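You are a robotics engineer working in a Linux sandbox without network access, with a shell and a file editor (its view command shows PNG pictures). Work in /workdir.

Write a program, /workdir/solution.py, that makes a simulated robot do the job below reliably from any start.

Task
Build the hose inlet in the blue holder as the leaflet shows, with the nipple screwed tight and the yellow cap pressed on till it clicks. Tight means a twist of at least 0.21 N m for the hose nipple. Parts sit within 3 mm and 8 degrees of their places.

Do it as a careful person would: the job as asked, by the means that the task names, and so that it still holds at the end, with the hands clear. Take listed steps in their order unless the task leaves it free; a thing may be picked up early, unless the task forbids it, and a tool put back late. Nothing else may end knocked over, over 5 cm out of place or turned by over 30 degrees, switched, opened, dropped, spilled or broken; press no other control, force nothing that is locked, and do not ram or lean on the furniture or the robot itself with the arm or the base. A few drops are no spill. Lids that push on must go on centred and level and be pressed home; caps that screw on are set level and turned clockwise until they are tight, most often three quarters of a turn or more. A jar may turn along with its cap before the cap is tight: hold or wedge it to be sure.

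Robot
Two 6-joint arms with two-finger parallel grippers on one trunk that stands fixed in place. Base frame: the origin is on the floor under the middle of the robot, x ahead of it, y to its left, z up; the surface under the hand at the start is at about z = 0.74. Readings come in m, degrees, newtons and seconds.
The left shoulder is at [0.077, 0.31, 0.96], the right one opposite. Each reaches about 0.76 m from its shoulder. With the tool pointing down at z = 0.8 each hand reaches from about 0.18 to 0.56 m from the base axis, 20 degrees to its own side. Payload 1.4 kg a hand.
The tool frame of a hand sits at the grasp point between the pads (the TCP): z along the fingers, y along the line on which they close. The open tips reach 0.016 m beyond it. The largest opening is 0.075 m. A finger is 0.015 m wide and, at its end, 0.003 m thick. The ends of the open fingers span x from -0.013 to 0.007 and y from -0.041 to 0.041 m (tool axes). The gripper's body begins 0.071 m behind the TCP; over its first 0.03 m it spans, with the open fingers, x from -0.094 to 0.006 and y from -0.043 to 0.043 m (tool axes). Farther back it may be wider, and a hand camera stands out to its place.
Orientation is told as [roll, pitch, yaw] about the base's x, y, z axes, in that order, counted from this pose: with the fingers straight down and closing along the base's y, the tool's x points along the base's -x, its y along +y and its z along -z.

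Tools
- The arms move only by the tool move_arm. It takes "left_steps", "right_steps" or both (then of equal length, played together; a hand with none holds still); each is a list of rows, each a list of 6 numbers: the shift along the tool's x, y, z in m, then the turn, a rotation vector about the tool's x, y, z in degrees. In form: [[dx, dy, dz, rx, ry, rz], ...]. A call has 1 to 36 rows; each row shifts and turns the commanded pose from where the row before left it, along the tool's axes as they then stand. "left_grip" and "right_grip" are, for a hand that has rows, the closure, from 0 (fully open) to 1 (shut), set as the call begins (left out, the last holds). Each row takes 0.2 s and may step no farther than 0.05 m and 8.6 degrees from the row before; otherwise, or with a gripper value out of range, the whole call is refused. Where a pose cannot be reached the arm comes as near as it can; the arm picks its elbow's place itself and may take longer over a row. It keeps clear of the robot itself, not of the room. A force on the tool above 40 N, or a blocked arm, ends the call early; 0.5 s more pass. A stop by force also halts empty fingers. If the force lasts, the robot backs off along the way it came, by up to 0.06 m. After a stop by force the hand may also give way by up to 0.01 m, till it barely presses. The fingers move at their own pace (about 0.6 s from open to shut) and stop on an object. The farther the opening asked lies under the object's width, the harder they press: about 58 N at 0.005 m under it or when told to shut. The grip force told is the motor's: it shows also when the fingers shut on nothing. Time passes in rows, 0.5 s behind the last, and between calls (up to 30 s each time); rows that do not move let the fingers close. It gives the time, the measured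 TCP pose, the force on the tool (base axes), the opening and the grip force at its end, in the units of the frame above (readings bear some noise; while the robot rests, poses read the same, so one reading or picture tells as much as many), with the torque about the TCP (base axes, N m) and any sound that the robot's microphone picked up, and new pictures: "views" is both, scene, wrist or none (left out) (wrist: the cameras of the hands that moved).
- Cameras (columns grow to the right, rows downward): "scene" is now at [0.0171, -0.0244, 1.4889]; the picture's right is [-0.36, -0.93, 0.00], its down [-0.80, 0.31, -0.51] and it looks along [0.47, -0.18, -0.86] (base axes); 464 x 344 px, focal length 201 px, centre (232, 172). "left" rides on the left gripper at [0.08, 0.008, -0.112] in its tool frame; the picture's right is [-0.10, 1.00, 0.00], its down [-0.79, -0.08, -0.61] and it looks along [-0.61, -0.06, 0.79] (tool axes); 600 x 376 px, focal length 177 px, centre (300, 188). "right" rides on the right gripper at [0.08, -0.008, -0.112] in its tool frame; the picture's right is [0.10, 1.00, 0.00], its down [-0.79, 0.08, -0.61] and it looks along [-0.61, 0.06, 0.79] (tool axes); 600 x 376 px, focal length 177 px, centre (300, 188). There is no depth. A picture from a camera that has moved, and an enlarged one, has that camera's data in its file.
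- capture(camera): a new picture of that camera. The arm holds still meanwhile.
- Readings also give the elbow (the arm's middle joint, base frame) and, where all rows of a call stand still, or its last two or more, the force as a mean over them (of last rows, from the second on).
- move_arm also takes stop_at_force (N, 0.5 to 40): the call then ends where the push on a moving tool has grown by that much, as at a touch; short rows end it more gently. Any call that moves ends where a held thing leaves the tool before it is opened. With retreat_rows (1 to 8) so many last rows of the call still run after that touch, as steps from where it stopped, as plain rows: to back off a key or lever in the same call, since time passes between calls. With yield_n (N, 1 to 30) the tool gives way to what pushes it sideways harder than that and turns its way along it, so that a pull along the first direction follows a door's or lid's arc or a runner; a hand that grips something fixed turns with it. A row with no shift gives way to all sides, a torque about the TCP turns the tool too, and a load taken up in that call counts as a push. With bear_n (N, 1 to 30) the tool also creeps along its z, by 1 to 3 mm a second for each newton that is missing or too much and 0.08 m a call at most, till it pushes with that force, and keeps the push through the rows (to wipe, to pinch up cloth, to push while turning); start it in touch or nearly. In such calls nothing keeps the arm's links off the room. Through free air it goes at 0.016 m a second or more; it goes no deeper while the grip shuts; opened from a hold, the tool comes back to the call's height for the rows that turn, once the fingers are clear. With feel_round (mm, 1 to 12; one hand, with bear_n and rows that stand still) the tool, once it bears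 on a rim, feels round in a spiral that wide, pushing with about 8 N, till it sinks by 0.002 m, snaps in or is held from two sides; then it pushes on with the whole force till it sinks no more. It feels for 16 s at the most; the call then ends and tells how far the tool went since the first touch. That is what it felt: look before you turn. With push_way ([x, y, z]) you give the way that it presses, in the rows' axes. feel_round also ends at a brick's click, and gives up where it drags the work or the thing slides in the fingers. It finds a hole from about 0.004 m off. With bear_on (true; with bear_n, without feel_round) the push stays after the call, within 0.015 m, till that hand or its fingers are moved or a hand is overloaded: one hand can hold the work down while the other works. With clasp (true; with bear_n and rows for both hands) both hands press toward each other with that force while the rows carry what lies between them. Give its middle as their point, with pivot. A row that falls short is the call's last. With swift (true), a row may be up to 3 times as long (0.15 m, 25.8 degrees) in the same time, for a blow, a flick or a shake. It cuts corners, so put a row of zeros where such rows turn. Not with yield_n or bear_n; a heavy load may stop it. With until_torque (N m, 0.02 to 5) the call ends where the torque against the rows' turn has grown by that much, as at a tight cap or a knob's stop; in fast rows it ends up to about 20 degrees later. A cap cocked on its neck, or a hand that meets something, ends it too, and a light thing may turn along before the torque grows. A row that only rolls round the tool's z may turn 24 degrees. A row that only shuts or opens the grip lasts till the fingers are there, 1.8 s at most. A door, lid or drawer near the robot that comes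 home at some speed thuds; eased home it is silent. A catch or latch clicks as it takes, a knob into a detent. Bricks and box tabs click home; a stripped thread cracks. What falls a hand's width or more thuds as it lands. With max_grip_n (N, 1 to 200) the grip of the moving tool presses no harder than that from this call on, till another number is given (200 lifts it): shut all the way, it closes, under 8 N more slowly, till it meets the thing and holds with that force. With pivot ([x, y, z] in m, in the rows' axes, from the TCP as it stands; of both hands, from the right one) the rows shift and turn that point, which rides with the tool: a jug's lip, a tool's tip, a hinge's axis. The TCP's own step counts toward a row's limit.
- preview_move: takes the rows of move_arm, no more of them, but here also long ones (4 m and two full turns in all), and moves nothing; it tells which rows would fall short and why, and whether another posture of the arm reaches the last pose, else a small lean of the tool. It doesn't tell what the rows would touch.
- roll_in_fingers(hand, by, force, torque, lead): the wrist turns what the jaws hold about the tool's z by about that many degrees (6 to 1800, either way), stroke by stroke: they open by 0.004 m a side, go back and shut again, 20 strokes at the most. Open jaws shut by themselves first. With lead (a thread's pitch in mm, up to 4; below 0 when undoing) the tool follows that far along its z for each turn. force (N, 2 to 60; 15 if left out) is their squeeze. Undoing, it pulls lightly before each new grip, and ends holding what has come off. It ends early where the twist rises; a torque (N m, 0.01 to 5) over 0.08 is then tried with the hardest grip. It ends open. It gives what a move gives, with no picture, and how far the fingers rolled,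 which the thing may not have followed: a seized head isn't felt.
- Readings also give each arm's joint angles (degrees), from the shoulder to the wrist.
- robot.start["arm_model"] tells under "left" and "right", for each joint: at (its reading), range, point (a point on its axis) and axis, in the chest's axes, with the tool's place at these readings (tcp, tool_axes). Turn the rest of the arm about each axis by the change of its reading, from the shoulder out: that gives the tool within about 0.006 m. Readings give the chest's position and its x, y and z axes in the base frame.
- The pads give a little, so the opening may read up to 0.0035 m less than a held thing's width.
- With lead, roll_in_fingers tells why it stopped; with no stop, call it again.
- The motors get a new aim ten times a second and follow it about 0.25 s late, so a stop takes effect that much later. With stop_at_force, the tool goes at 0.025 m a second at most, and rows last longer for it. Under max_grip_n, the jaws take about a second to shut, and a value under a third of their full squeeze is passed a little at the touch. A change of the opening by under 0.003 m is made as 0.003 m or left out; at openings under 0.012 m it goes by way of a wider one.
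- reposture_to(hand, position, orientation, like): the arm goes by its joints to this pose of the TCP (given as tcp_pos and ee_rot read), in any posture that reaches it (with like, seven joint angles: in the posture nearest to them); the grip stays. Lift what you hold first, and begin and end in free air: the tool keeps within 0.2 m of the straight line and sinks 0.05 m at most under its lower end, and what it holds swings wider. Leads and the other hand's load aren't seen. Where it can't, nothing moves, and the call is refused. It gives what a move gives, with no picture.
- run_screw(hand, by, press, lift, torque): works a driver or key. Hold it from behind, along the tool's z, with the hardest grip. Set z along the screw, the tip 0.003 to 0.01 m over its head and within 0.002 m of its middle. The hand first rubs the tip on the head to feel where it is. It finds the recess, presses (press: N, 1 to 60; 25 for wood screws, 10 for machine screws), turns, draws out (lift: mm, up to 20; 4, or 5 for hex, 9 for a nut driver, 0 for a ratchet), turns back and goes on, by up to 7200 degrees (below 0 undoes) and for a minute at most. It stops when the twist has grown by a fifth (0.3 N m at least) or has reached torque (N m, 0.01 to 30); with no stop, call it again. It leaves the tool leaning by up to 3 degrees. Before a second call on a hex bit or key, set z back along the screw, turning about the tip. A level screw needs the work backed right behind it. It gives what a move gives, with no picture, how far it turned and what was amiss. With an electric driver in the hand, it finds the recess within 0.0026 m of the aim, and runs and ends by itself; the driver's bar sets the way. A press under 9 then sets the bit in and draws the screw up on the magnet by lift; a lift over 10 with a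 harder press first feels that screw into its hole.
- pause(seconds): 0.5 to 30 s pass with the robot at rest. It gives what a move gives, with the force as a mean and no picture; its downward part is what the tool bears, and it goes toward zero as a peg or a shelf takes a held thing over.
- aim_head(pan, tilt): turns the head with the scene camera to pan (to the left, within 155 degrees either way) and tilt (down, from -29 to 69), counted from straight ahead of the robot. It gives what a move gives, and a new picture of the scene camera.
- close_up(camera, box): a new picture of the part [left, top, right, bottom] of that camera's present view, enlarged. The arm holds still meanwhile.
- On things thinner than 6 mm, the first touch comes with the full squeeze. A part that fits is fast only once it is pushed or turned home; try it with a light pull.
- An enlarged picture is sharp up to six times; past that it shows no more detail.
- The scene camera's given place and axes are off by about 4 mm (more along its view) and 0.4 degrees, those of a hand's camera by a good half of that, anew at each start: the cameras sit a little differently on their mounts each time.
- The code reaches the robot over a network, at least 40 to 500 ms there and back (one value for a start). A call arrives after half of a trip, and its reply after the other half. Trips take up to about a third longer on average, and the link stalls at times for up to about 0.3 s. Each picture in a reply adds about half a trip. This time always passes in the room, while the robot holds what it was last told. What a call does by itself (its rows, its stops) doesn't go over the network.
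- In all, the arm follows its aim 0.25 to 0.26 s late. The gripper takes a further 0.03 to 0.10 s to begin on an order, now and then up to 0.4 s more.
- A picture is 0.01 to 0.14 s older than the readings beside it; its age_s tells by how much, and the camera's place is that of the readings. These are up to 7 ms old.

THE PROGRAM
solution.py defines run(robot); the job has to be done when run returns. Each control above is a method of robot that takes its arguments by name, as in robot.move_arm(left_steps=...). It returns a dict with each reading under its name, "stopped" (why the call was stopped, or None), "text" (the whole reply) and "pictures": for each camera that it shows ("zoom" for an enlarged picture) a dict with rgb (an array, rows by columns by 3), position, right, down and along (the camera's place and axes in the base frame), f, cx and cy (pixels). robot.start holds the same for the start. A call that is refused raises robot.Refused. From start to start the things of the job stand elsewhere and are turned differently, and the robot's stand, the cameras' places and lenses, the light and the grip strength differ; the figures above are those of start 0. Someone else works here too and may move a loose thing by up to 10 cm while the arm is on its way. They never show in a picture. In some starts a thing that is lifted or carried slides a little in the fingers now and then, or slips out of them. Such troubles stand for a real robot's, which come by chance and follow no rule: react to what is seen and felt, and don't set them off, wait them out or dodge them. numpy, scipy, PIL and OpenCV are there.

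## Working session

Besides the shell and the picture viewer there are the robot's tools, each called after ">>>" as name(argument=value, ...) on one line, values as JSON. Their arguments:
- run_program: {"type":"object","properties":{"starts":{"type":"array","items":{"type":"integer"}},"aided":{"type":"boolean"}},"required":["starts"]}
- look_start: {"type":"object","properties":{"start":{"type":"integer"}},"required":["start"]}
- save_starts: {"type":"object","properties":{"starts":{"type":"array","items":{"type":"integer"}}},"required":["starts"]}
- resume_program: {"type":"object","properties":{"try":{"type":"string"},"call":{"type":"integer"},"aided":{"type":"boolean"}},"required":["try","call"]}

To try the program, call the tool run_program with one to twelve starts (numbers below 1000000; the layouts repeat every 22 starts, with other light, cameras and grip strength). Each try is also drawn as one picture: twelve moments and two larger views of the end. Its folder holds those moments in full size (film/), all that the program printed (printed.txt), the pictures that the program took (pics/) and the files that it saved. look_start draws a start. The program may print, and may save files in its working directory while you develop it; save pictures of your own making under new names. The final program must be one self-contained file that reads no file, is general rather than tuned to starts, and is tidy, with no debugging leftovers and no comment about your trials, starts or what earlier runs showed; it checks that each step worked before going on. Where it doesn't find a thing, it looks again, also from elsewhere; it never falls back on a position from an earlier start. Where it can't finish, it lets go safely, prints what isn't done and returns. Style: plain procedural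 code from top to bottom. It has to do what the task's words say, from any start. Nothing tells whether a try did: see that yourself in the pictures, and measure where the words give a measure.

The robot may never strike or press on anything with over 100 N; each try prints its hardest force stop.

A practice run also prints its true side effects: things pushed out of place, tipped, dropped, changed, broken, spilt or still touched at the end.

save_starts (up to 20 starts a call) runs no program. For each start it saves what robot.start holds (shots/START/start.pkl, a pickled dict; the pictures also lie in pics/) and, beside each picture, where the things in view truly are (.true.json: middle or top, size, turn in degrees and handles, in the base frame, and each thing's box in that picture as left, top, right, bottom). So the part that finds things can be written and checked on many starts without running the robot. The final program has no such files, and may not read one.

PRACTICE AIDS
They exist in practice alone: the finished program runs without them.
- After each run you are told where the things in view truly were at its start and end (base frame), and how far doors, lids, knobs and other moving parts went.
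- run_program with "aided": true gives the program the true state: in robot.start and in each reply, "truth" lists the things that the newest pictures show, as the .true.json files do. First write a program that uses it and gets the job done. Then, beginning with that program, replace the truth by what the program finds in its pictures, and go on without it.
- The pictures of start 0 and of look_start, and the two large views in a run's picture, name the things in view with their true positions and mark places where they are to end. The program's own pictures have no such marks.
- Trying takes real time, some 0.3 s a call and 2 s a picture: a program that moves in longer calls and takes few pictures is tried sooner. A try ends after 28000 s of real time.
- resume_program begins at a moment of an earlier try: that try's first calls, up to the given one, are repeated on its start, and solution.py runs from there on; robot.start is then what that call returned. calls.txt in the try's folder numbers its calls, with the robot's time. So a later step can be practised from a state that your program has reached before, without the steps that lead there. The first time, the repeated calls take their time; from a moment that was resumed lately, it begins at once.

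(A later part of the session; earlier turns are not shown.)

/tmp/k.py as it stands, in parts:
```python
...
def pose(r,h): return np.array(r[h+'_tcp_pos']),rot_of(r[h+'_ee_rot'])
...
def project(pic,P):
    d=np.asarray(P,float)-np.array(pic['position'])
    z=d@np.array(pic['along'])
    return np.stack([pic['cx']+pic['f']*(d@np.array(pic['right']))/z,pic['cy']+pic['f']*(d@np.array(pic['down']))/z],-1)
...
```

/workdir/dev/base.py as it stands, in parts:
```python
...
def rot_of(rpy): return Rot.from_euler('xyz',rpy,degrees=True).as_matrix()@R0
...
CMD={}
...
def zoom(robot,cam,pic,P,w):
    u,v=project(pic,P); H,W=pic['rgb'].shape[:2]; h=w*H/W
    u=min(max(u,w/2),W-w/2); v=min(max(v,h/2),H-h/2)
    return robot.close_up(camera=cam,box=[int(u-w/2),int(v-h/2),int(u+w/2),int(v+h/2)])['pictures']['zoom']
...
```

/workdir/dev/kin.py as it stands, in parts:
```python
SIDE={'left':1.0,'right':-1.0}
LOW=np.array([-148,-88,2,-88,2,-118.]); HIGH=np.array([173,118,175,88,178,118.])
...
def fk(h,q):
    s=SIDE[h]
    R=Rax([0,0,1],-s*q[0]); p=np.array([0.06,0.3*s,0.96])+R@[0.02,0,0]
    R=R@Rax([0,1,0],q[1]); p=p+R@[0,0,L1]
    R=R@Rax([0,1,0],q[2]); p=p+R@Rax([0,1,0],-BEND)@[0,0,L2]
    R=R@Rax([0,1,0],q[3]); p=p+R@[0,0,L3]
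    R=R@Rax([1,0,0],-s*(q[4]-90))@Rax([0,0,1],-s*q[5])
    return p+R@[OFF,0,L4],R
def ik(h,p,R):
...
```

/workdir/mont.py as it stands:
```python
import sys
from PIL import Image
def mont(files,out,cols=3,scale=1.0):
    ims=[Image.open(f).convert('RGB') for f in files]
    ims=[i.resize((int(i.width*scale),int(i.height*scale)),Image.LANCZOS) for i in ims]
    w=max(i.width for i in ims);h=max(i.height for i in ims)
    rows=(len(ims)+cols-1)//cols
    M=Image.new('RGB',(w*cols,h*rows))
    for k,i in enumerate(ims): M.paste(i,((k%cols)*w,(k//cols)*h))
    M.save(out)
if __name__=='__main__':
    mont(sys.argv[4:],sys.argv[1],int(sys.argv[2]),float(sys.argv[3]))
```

```bash
cd /workdir; cat >> dev/kin.py <<'E'
def ok(h,p,R,m=3):
    q=ik(h,np.array(p,float),R)
    return q is not None and np.all(q>LOW+m) and np.all(q<HIGH-m) and q[2]>22
def jrows(h,p0,Ra,p1,Rb):
    qa,qb=ik(h,p0,Ra),ik(h,p1,Rb)
    for n in range(1,200):
        P=[(p0,Ra)]+[fk(h,qa+(qb-qa)*i/n) for i in range(1,n+1)]
        rows=[[*map(float,A.T@(b-a)),*map(float,np.degrees(Rot.from_matrix(A.T@B).as_rotvec()))] for (a,A),(b,B) in zip(P,P[1:])]
        r=np.array(rows)
        if np.linalg.norm(r[:,:3],axis=1).max()<0.045 and np.linalg.norm(r[:,3:],axis=1).max()<8: return rows
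def park(robot):
    rows={}
    for h in SIDE:
        p,R=np.array([0.2,0.55*SIDE[h],0.97]),rot_of([0,0,45*SIDE[h]])
        rows[h]=jrows(h,*CMD[h],p,R); CMD[h]=(p,R)
    n=max(map(len,rows.values()))
    return robot.move_arm(**{h+'_steps':v+[[0]*6]*(n-len(v)) for h,v in rows.items()})
E
cat dev/base.py dev/kin.py > solution.py; cat >> solution.py <<'E'
def main(robot):
    r=park(robot)
    print([l for l in r['text'].split('\n') if 'reach' in l],r['stopped'])
    r=robot.aim_head(pan=-3,tilt=58)
    pic=r['pictures']['scene']
    for x in (0.37,0.6):
        for y in (0.22,-0.06,-0.34):
            zoom(robot,'scene',pic,[x,y,0.75],pic['f']*0.46)
E
```

```text
(no output)
```

>>> run_program(starts=[0,1,2,3,4,5,6,7,8,9], aided=true)

```text
start 0: the program ran to its end; ended at 5 s after 8 calls; force stops 0; side effects: none; picture: runs/005_start0/film.png
truly, at the start (base frame, m): inlet elbow middle [0.29, -0.135, 0.761], turned 155.0 degrees; mesh strainer middle [0.514, -0.152, 0.747], turned 26.0 degrees; fibre gasket middle [0.456, 0.179, 0.761], turned -129.0 degrees; hose nipple middle [0.426, -0.035, 0.753], turned 34.0 degrees; dust cap middle [0.523, 0.05, 0.75], turned -175.0 degrees; inlet parts board middle [0.456, 0.179, 0.751], turned -129.0 degrees
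truly, at the end (base frame, m): inlet elbow middle [0.29, -0.135, 0.761], turned 155.0 degrees; mesh strainer middle [0.514, -0.152, 0.747], turned 26.0 degrees; hose nipple middle [0.426, -0.035, 0.753], turned 34.0 degrees; dust cap middle [0.523, 0.05, 0.75], turned -175.0 degrees
[] None

start 1: the program ran to its end; ended at 10 s after 8 calls; force stops 0; side effects: none; picture: runs/005_start1/film.png
truly, at the start (base frame, m): inlet elbow middle [0.436, -0.133, 0.761], turned 6.0 degrees; fibre gasket middle [0.453, 0.225, 0.761], turned -93.0 degrees; hose nipple middle [0.592, 0.094, 0.753], turned 118.0 degrees; dust cap middle [0.329, 0.039, 0.75], turned -76.0 degrees; inlet parts board middle [0.453, 0.225, 0.751], turned -93.0 degrees
truly, at the end (base frame, m): inlet elbow middle [0.436, -0.133, 0.761], turned 6.0 degrees; fibre gasket middle [0.453, 0.225, 0.761], turned -93.0 degrees; hose nipple middle [0.592, 0.094, 0.753], turned 118.0 degrees; dust cap middle [0.329, 0.039, 0.75], turned -76.0 degrees
[] None

start 2: the program ran to its end; ended at 5 s after 8 calls; force stops 0; side effects: none; picture: runs/005_start2/film.png
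truly, at the start (base frame, m): inlet elbow middle [0.512, -0.115, 0.761], turned 78.0 degrees; mesh strainer middle [0.571, -0.092, 0.747], turned 23.0 degrees; fibre gasket middle [0.354, 0.09, 0.761], turned -91.0 degrees; hose nipple middle [0.574, 0.178, 0.753], turned 48.0 degrees; dust cap middle [0.6, -0.017, 0.75], turned -152.0 degrees; inlet parts board middle [0.354, 0.09, 0.751], turned -91.0 degrees
truly, at the end (base frame, m): inlet elbow middle [0.512, -0.115, 0.761], turned 78.0 degrees; mesh strainer middle [0.571, -0.092, 0.747], turned 23.0 degrees; fibre gasket middle [0.354, 0.09, 0.761], turned -91.0 degrees; hose nipple middle [0.574, 0.178, 0.753], turned 48.0 degrees
[] None

start 3: the program ran to its end; ended at 4 s after 8 calls; force stops 0; side effects: none; picture: runs/005_start3/film.png
truly, at the start (base frame, m): inlet elbow middle [0.666, -0.138, 0.761], turned -6.0 degrees; mesh strainer middle [0.461, -0.112, 0.747], turned -88.0 degrees; fibre gasket middle [0.435, 0.068, 0.761], turned -124.0 degrees; hose nipple middle [0.498, 0.104, 0.756], turned -151.0 degrees; dust cap middle [0.497, -0.227, 0.75], turned -169.0 degrees; inlet parts board middle [0.434, 0.068, 0.751], turned -124.0 degrees
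truly, at the end (base frame, m): inlet elbow middle [0.666, -0.138, 0.761], turned -6.0 degrees; mesh strainer middle [0.461, -0.112, 0.747], turned -88.0 degrees; fibre gasket middle [0.435, 0.068, 0.761], turned -124.0 degrees; hose nipple middle [0.498, 0.104, 0.756], turned -151.0 degrees; dust cap middle [0.497, -0.227, 0.75], turned -169.0 degrees
[] None

start 4: the program ran to its end; ended at 7 s after 8 calls; force stops 0; side effects: none; picture: runs/005_start4/film.png
truly, at the start (base frame, m): inlet elbow middle [0.516, -0.06, 0.761], turned -27.0 degrees; mesh strainer middle [0.591, 0.021, 0.747], turned 20.0 degrees; fibre gasket middle [0.531, 0.283, 0.761], turned -62.0 degrees; hose nipple middle [0.587, 0.089, 0.753], turned 131.0 degrees; dust cap middle [0.529, 0.101, 0.75], turned 164.0 degrees; inlet parts board middle [0.531, 0.283, 0.751], turned -62.0 degrees
truly, at the end (base frame, m): inlet elbow middle [0.516, -0.06, 0.761], turned -27.0 degrees; mesh strainer middle [0.591, 0.021, 0.747], turned 20.0 degrees; hose nipple middle [0.587, 0.089, 0.753], turned 131.0 degrees; dust cap middle [0.529, 0.101, 0.75], turned 164.0 degrees
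[] None

start 5: the program ran to its end; ended at 6 s after 8 calls; force stops 0; side effects: none; picture: runs/005_start5/film.png
truly, at the start (base frame, m): inlet elbow middle [0.59, -0.183, 0.761], turned -70.0 degrees; mesh strainer middle [0.487, 0.106, 0.747], turned -26.0 degrees; fibre gasket middle [0.45, 0.22, 0.761], turned -128.0 degrees; hose nipple middle [0.596, -0.06, 0.753], turned -25.0 degrees; dust cap middle [0.47, -0.248, 0.75], turned -108.0 degrees; inlet parts board middle [0.45, 0.22, 0.751], turned -128.0 degrees
truly, at the end (base frame, m): inlet elbow middle [0.59, -0.183, 0.761], turned -70.0 degrees; mesh strainer middle [0.487, 0.106, 0.747], turned -26.0 degrees; fibre gasket middle [0.45, 0.22, 0.761], turned -128.0 degrees; hose nipple middle [0.596, -0.06, 0.753], turned -25.0 degrees; dust cap middle [0.47, -0.248, 0.75], turned -108.0 degrees
[] None

start 6: the program ran to its end; ended at 7 s after 8 calls; force stops 0; side effects: none; picture: runs/005_start6/film.png
truly, at the start (base frame, m): inlet elbow middle [0.637, -0.389, 0.761], turned 169.0 degrees; mesh strainer middle [0.503, -0.161, 0.747], turned -162.0 degrees; fibre gasket middle [0.488, 0.174, 0.761], turned -100.0 degrees; hose nipple middle [0.377, 0.125, 0.753], turned 109.0 degrees; dust cap middle [0.344, -0.131, 0.75], turned 37.0 degrees; inlet parts board middle [0.488, 0.174, 0.751], turned -100.0 degrees; leaflet middle [0.695, -0.082, 0.873], turned -91.0 degrees
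truly, at the end (base frame, m): inlet elbow middle [0.637, -0.389, 0.761], turned 169.0 degrees; mesh strainer middle [0.503, -0.161, 0.747], turned -162.0 degrees; fibre gasket middle [0.488, 0.174, 0.761], turned -100.0 degrees; hose nipple middle [0.377, 0.125, 0.753], turned 109.0 degrees; dust cap middle [0.344, -0.131, 0.75], turned 37.0 degrees
[] None

start 7: the program ran to its end; ended at 6 s after 8 calls; force stops 0; side effects: none; picture: runs/005_start7/film.png
truly, at the start (base frame, m): inlet elbow middle [0.418, -0.336, 0.761], turned -27.0 degrees; mesh strainer middle [0.334, 0.023, 0.747], turned -176.0 degrees; hose nipple middle [0.613, 0.143, 0.753], turned -175.0 degrees; dust cap middle [0.497, -0.269, 0.75], turned 65.0 degrees; leaflet middle [0.695, -0.146, 0.873], turned -94.0 degrees; inlet parts board middle [0.527, 0.132, 0.751], turned -88.0 degrees
truly, at the end (base frame, m): inlet elbow middle [0.418, -0.336, 0.761], turned -27.0 degrees; mesh strainer middle [0.334, 0.023, 0.747], turned -176.0 degrees; hose nipple middle [0.613, 0.143, 0.753], turned -175.0 degrees; dust cap middle [0.497, -0.269, 0.75], turned 65.0 degrees
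[] None

start 8: the program ran to its end; ended at 5 s after 8 calls; force stops 0; side effects: none; picture: runs/005_start8/film.png
truly, at the start (base frame, m): inlet elbow middle [0.594, -0.101, 0.761], turned -180.0 degrees; mesh strainer middle [0.394, -0.131, 0.747], turned 85.0 degrees; fibre gasket middle [0.488, 0.128, 0.761], turned -122.0 degrees; hose nipple middle [0.64, -0.013, 0.753], turned -121.0 degrees; dust cap middle [0.529, -0.203, 0.75], turned 31.0 degrees; inlet parts board middle [0.488, 0.128, 0.751], turned -122.0 degrees
truly, at the end (base frame, m): inlet elbow middle [0.594, -0.101, 0.761], turned -180.0 degrees; mesh strainer middle [0.394, -0.131, 0.747], turned 85.0 degrees; fibre gasket middle [0.488, 0.128, 0.761], turned -122.0 degrees; hose nipple middle [0.64, -0.013, 0.753], turned -121.0 degrees; dust cap middle [0.529, -0.203, 0.75], turned 31.0 degrees
[] None

start 9: the program ran to its end; ended at 5 s after 8 calls; force stops 0; side effects: none; picture: runs/005_start9/film.png
truly, at the start (base frame, m): inlet elbow middle [0.552, -0.409, 0.761], turned 50.0 degrees; mesh strainer middle [0.538, 0.152, 0.747], turned -3.0 degrees; fibre gasket middle [0.389, 0.064, 0.761], turned -91.0 degrees; hose nipple middle [0.442, 0.108, 0.753], turned -128.0 degrees; dust cap middle [0.481, -0.151, 0.75], turned 121.0 degrees; inlet parts board middle [0.389, 0.064, 0.751], turned -91.0 degrees
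truly, at the end (base frame, m): inlet elbow middle [0.552, -0.409, 0.761], turned 50.0 degrees; mesh strainer middle [0.538, 0.152, 0.747], turned -3.0 degrees; fibre gasket middle [0.389, 0.064, 0.761], turned -91.0 degrees; hose nipple middle [0.442, 0.108, 0.753], turned -128.0 degrees; dust cap middle [0.481, -0.151, 0.75], turned 121.0 degrees
[] None
```

```bash
cd /workdir; ls runs/005_start1/pics | grep png; grep -n "" runs/005_start1/calls.txt | head -3; python3 mont.py /tmp/m.png 4 1 runs/005_start{1,3,6,9}/pics/00[1-2]_scene.png  runs/005_start{1,3,6,9}/pics/004_zoom.png runs/005_start{1,3,6,9}/pics/007_zoom.png
```

```text
000_left.png
000_right.png
000_scene.png
002_scene.png
003_zoom.png
004_zoom.png
005_zoom.png
006_zoom.png
007_zoom.png
008_zoom.png
1:1 3.6 s move_arm
2:2 5.2 s aim_head
3:3 5.9 s close_up
```

View /tmp/m.png

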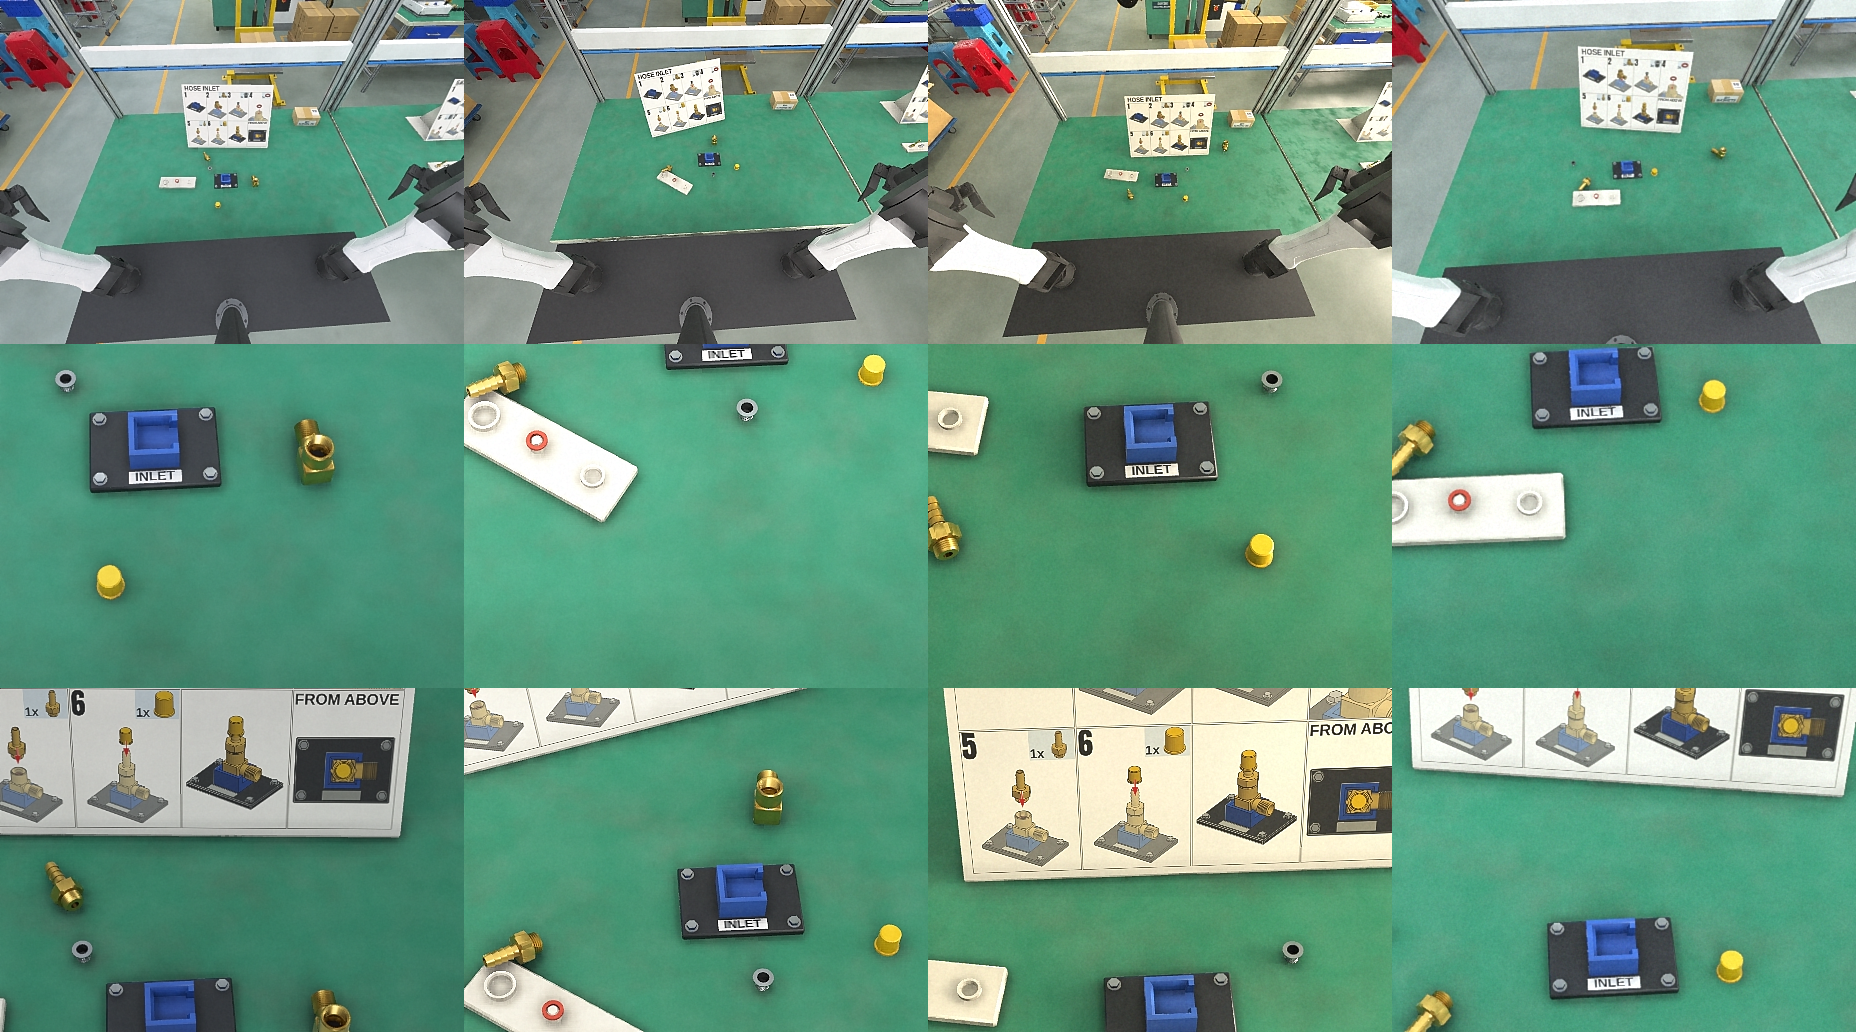

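```bash
cd /workdir; cat >> dev/kin.py <<'E'
def ray(pic,uv):
    uv=np.asarray(uv,float)
    return np.array(pic['along'])+np.multiply.outer((uv[...,0]-pic['cx'])/pic['f'],pic['right'])+np.multiply.outer((uv[...,1]-pic['cy'])/pic['f'],pic['down'])
def on_plane(pic,uv,z):
    d=ray(pic,uv); o=np.array(pic['position'])
    return o+d*((z-o[2])/d[...,2])[...,None]
def blue(pic):
    im=pic['rgb'].astype(float); H,W=im.shape[:2]
    v,u=np.nonzero((im[...,2]>1.35*im[...,1])&(im[...,2]>1.8*im[...,0])&(im[...,2]>60))
    P=on_plane(pic,np.c_[u,v]+.5,0.76)
    k=(P[:,0]>0.3)&(P[:,0]<0.58)&(abs(P[:,1])<0.4)
    return np.median(P[k],0)
def jgo(robot,h,p,R,**k):
    rows=jrows(h,*CMD[h],np.array(p,float),R)+[[0]*6]
    while rows:
        r=robot.move_arm(**{h+'_steps':rows[:36]},**(k if len(rows)<=36 else {})); rows=rows[36:]
    CMD[h]=(np.array(p,float),R)
    q,Q=pose(r,h)
    if 'out of reach' in r['text'] or r['stopped']:
        print('!!',[l for l in r['text'].split('\n') if 'reach' in l],r['stopped']); CMD[h]=(q,Q)
    return r
E
cat dev/base.py dev/kin.py > /tmp/k.py; cat >> /tmp/k.py <<'E'
for s in range(10):
    L=pickle.load(open(f'runs/005_start{s}/log.pkl','rb'))
    H=blue(L[2][2]['pictures']['scene']); print(s,H,[round(np.hypot(H[0]-.06,H[1]-y),3) for y in(.3,-.3)])
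E
python3 /tmp/k.py
cat dev/base.py dev/kin.py > solution.py; cat >> solution.py <<'E'
def look(robot,h,P,rpy,back,w,side=0):
    R=rot_of(rpy)
    p=np.array(P)-R@np.array([side,0,back])
    if not ok(h,p,R) or p[2]<0.79: print('skip',rpy); return
    r=jgo(robot,h,p,R,views='wrist')
    zoom(robot,h,r['pictures'][h],P,w)
def main(robot):
    park(robot)
    r=robot.aim_head(pan=-3,tilt=58)
    pic=r['pictures']['scene']
    H=blue(pic); zoom(robot,'scene',pic,H,pic['f']*0.2)
    T={t['name']:t for t in r['truth']}
    h='right'
    for rpy,back,side in [([0,0,0],.06,.0),([0,0,0],.06,.04),([0,0,70],.05,.03),([0,0,110],.05,.03),([0,0,-50],.05,.03),([0,-30,30],.06,.0),([0,-30,90],.06,.0),([0,-30,-40],.06,.0)]:
        look(robot,h,H,rpy,back,250,side)
    e=T['inlet elbow']
    for rpy,back,side in [([0,0,0],.06,.05),([0,-35,0],.06,0),([0,-35,90],.06,0),([0,0,90],.06,0.0),([0,-35,45],.06,0)]:
        look(robot,h,e['centre'],rpy,back,130,side)
    park(robot)
    h='left'
    for rpy,back,side in [([0,0,0],.06,.0),([0,0,-35],.06,.04),([0,-35,-35],.06,0)]:
        look(robot,h,[0.53,0.085,0.747],rpy,back,80,side)
    e=T['hose nipple']
    for rpy,back,side in [([0,-20,28],.06,0),([0,-20,-62],.06,0),([0,-35,-20],.06,0.06)]:
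        look(robot,h,e['centre'],rpy,back,130,side)
E
```

```text
0 [ 0.4991 -0.058   0.76  ] [np.float64(0.567), np.float64(0.501)]
1 [0.4413 0.0045 0.76  ] [np.float64(0.482), np.float64(0.488)]
2 [ 0.4492 -0.0068  0.76  ] [np.float64(0.496), np.float64(0.487)]
3 [ 0.5539 -0.0952  0.76  ] [np.float64(0.633), np.float64(0.535)]
4 [0.4447 0.0574 0.76  ] [np.float64(0.455), np.float64(0.525)]
5 [0.5021 0.0041 0.76  ] [np.float64(0.532), np.float64(0.537)]
6 [ 0.4423 -0.0567  0.76  ] [np.float64(0.523), np.float64(0.453)]
7 [ 0.5028 -0.0413  0.76  ] [np.float64(0.559), np.float64(0.513)]
8 [ 0.4884 -0.0491  0.76  ] [np.float64(0.553), np.float64(0.496)]
9 [ 0.5003 -0.0411  0.76  ] [np.float64(0.557), np.float64(0.511)]
```

>>> run_program(starts=[1], aided=true)

```text
start 1: the program ran to its end; ended at 70 s after 32 calls; force stops 0; side effects: none; picture: runs/006_start1/film.png
truly, at the start (base frame, m): inlet elbow middle [0.436, -0.133, 0.761], turned 6.0 degrees; fibre gasket middle [0.453, 0.225, 0.761], turned -93.0 degrees; hose nipple middle [0.592, 0.094, 0.753], turned 118.0 degrees; dust cap middle [0.329, 0.039, 0.75], turned -76.0 degrees; inlet parts board middle [0.453, 0.225, 0.751], turned -93.0 degrees
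truly, at the end (base frame, m): inlet elbow middle [0.436, -0.133, 0.761], turned 6.0 degrees; mesh strainer middle [0.519, 0.075, 0.747], turned -54.0 degrees; hose nipple middle [0.592, 0.094, 0.753], turned 118.0 degrees; leaflet middle [0.748, -0.024, 0.873], turned -93.0 degrees; inlet parts board middle [0.453, 0.225, 0.751], turned -93.0 degrees
skip [0, 0, 0]
skip [0, 0, 70]
skip [0, 0, 0]
skip [0, 0, -35]
skip [0, -20, 28]
```

```bash
cd /workdir; ls runs/006_start1/pics/*zoom.png | wc -l;  python3 mont.py /tmp/m.png 3 1 $(ls runs/006_start1/pics/*zoom.png | tail -n +2)
```

```text
15
```

View /tmp/m.png

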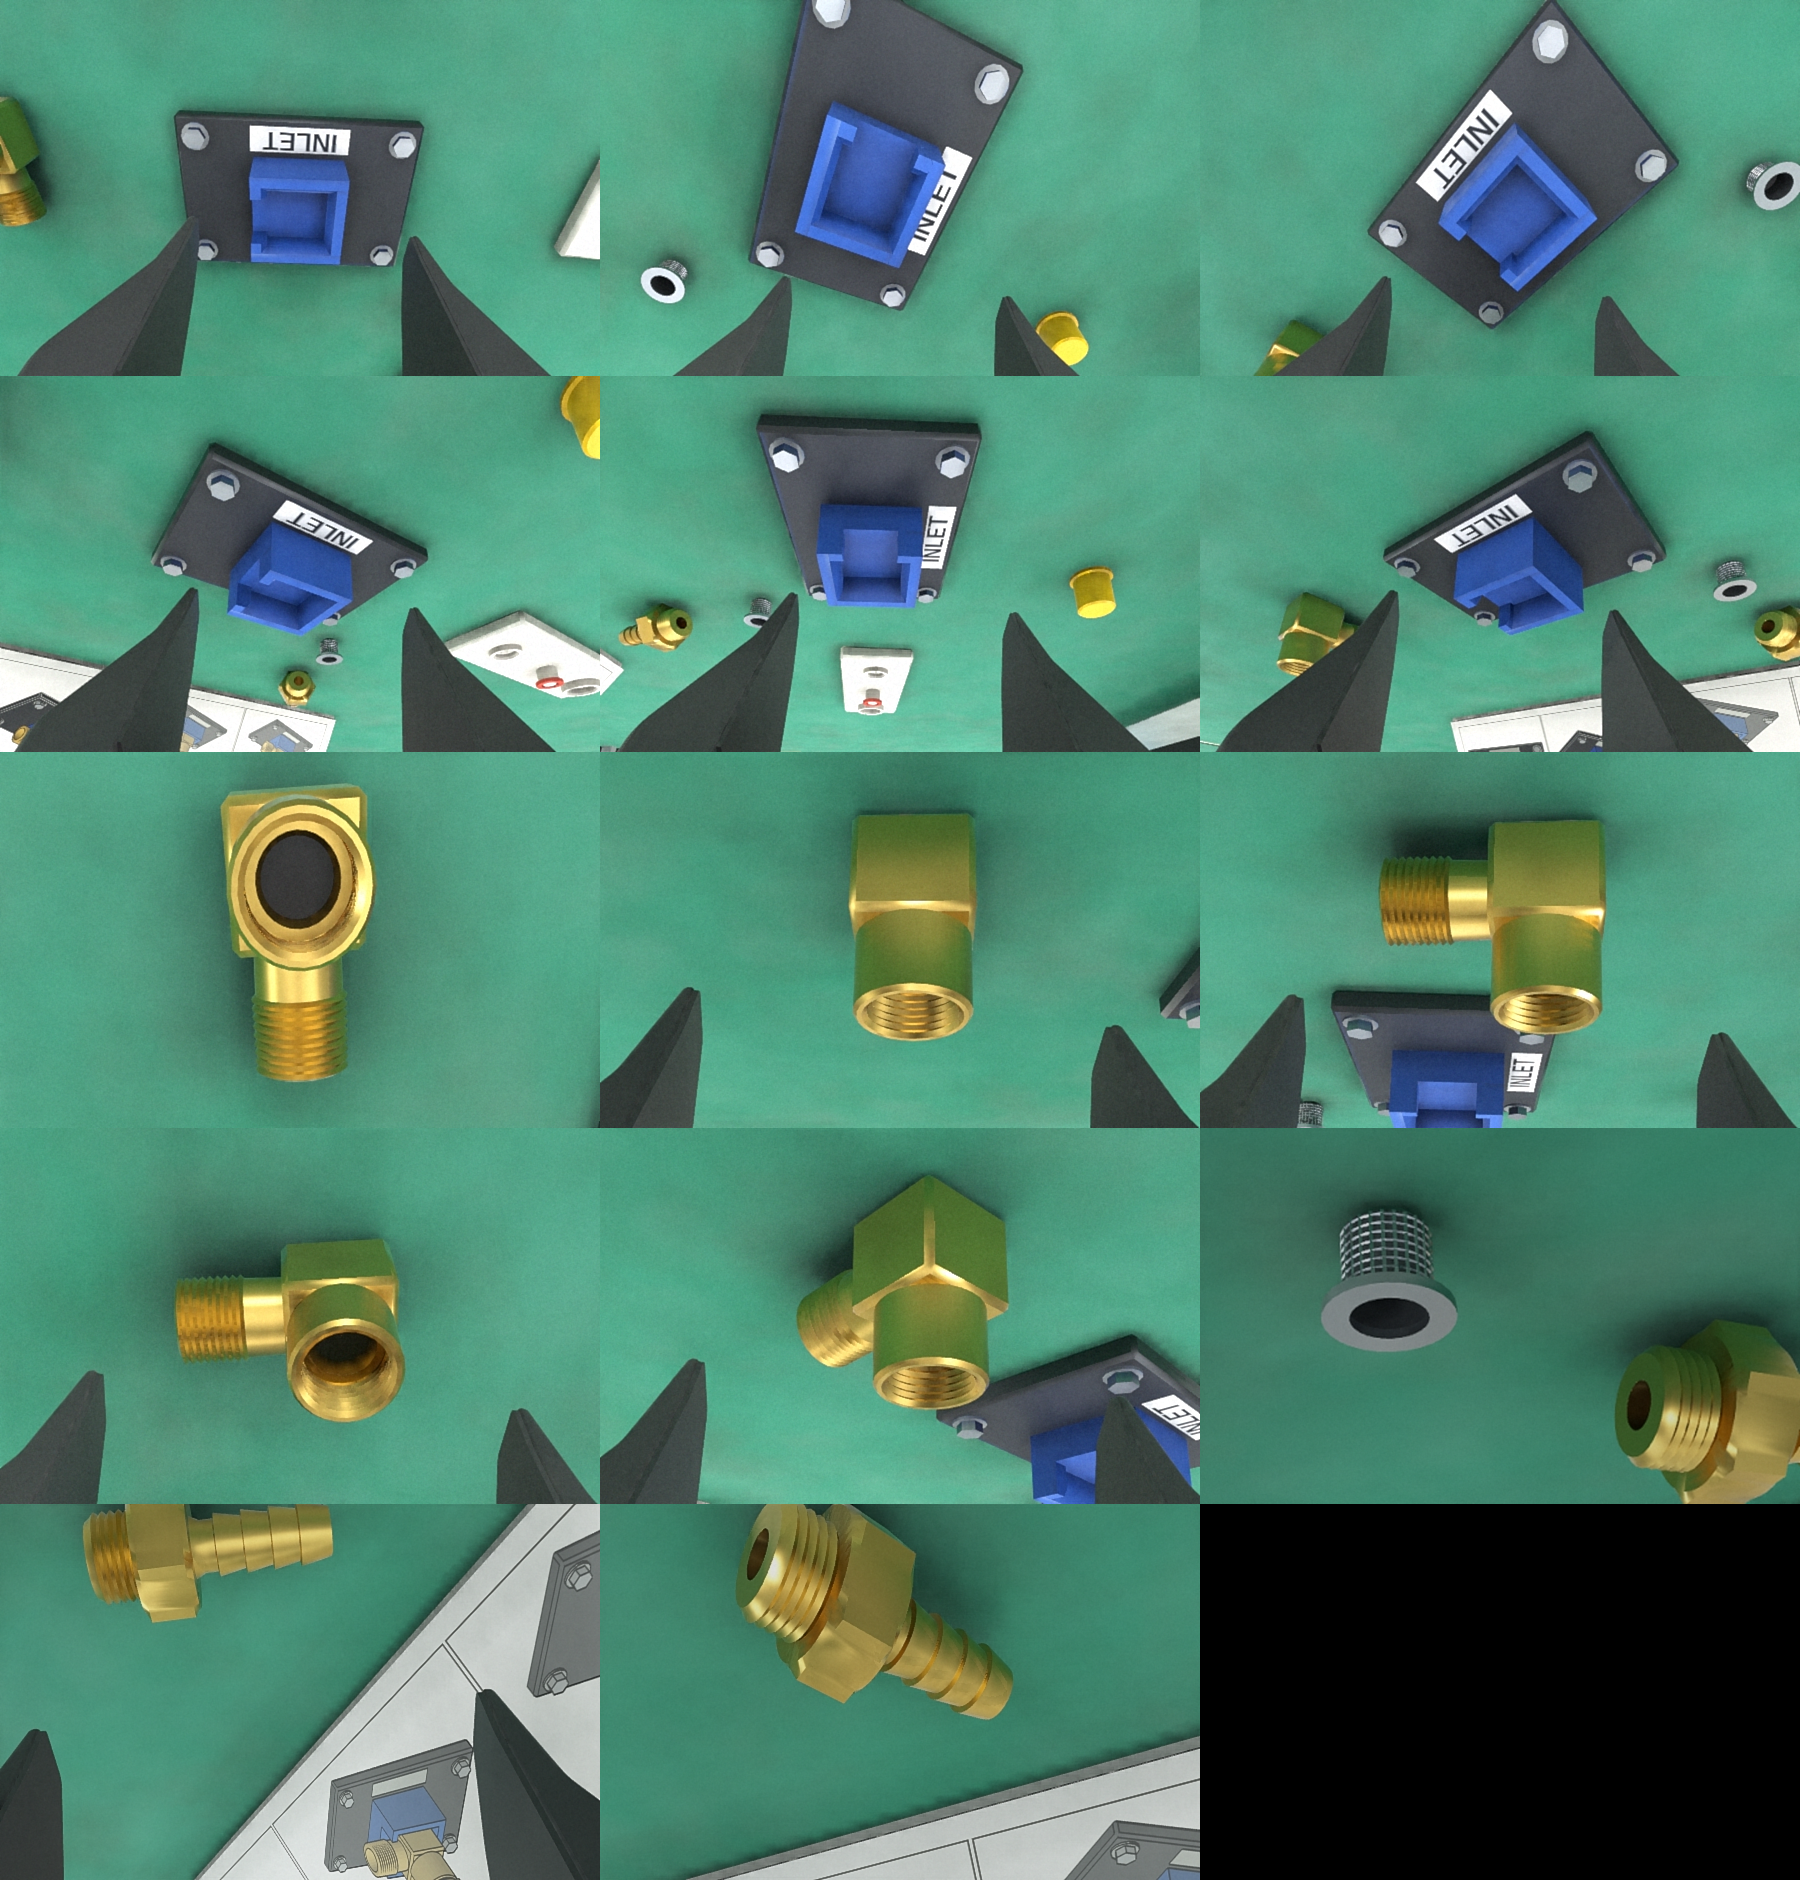

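```bash
cd /workdir; cat dev/base.py dev/kin.py > dev/k.py; cat > /tmp/a.py <<'E'
import sys; sys.path.insert(0,'/workdir/dev')
from k import *
import cv2
L=pickle.load(open('runs/006_start1/log.pkl','rb'))
pic=L[3][2]['pictures']['zoom']; H=blue(pic); print(H,pic['f'])
out=[]
for z in (0.746,0.762):
    g=np.arange(-60,60,0.15)/1000
    X,Y=np.meshgrid(g,g[100:-100])
    P=np.stack([H[0]-Y,H[1]-X,X*0+z],-1)
    uv=project(pic,P).astype(np.float32)-.5
    im=cv2.remap(pic['rgb'],uv[...,0],uv[...,1],cv2.INTER_CUBIC)
    for m in range(-60,61,10):
        c=int((m+60)/0.15); cv2.line(im,(c,0),(c,599),(255,255,0),1); cv2.putText(im,str(m),(c,12),0,.4,(255,0,0))
        c=int((m+45)/0.15); cv2.line(im,(0,c),(799,c),(255,255,0),1); cv2.putText(im,str(-m),(0,c),0,.4,(255,0,0))
    out.append(im)
cv2.imwrite('/tmp/m.png',np.hstack(out)[...,::-1])
E
python3 /tmp/a.py; python3 -c "
import cv2,scipy,numpy;print(cv2.__version__,scipy.__version__,numpy.__version__)"; pip list 2>/dev/null | head -40
```

```text
[0.4421 0.0035 0.76  ] 2325.4
4.12.0 1.16.1 2.3.5
```

View /tmp/m.png

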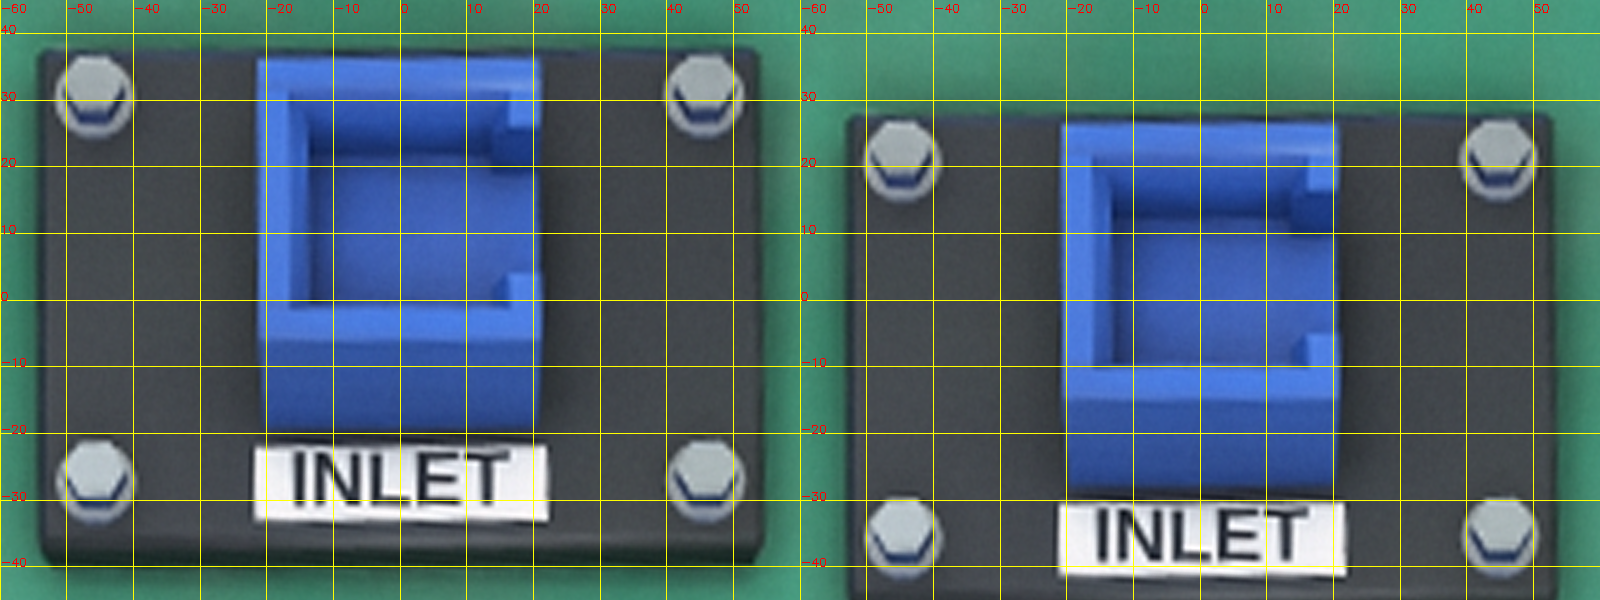

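```bash
cd /workdir; cat dev/base.py dev/kin.py > solution.py; cat >> solution.py <<'E'
def main(robot):
    park(robot)
    r=robot.aim_head(pan=-3,tilt=58)
    for h in SIDE:
        s=SIDE[h]
        r=jgo(robot,h,[0.35,0.42*s,0.83],rot_of([0,10,0]))
        for g in (0,0.33,0.66,0.76,1,0):
            r=robot.move_arm(**{h+'_steps':[[0]*6]*5,h+'_grip':g})
            print(h,g,r[h+'_finger_gap'],r[h+'_gripper_force'])
            robot.close_up(camera=h,box=[200,120,400,245])
    P=np.array([0.38,0.0,0.92])
    for g,yaw,lr in ((0.66,0,[-80,0,0]),(0.66,90,[-80,0,0]),(0.66,-50,[-80,0,0])):
        r=jgo(robot,'right',P+[0,-0.02,0],rot_of([0,0,yaw]),right_grip=g)
        R=rot_of([0,-45,-75])
        p=P+[0,0.09,-0.0]
        print(ok('left',p,R))
        r=jgo(robot,'left',p,R,views='wrist')
        zoom(robot,'left',r['pictures']['left'],P+[0,-0.02,0.03],260)
E
```

```text
(no output)
```

>>> run_program(starts=[1])

```text
start 1: the program ran to its end; ended at 65 s after 37 calls; force stops 0; side effects: none; picture: runs/007_start1/film.png
truly, at the start (base frame, m): inlet elbow middle [0.436, -0.133, 0.761], turned 6.0 degrees; fibre gasket middle [0.453, 0.225, 0.761], turned -93.0 degrees; hose nipple middle [0.592, 0.094, 0.753], turned 118.0 degrees; dust cap middle [0.329, 0.039, 0.75], turned -76.0 degrees; inlet parts board middle [0.453, 0.225, 0.751], turned -93.0 degrees
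truly, at the end (base frame, m): inlet elbow middle [0.436, -0.133, 0.761], turned 6.0 degrees; mesh strainer middle [0.519, 0.075, 0.747], turned -54.0 degrees; fibre gasket middle [0.453, 0.225, 0.761], turned -93.0 degrees; hose nipple middle [0.592, 0.094, 0.753], turned 118.0 degrees; dust cap middle [0.329, 0.039, 0.75], turned -76.0 degrees; inlet parts board middle [0.453, 0.225, 0.751], turned -93.0 degrees; leaflet middle [0.748, -0.024, 0.873], turned -93.0 degrees
left 0 0.0749 0.1
left 0.33 0.0502 0.0
left 0.66 0.0258 0.0
left 0.76 0.0179 0.1
left 1 0.0 41.5
left 0 0.0749 0.1
right 0 0.0749 0.1
right 0.33 0.0502 0.0
right 0.66 0.0258 0.0
right 0.76 0.0179 0.2
right 1 0.0 41.5
right 0 0.0749 0.0
True
True
True
```

```bash
cd /workdir; F=($(ls runs/007_start1/pics/*zoom.png)); python3 mont.py /tmp/m.png 3 1 ${F[6]} ${F[8]} ${F[10]} ${F[12]} ${F[13]} ${F[14]}
```

```text
(no output)
```

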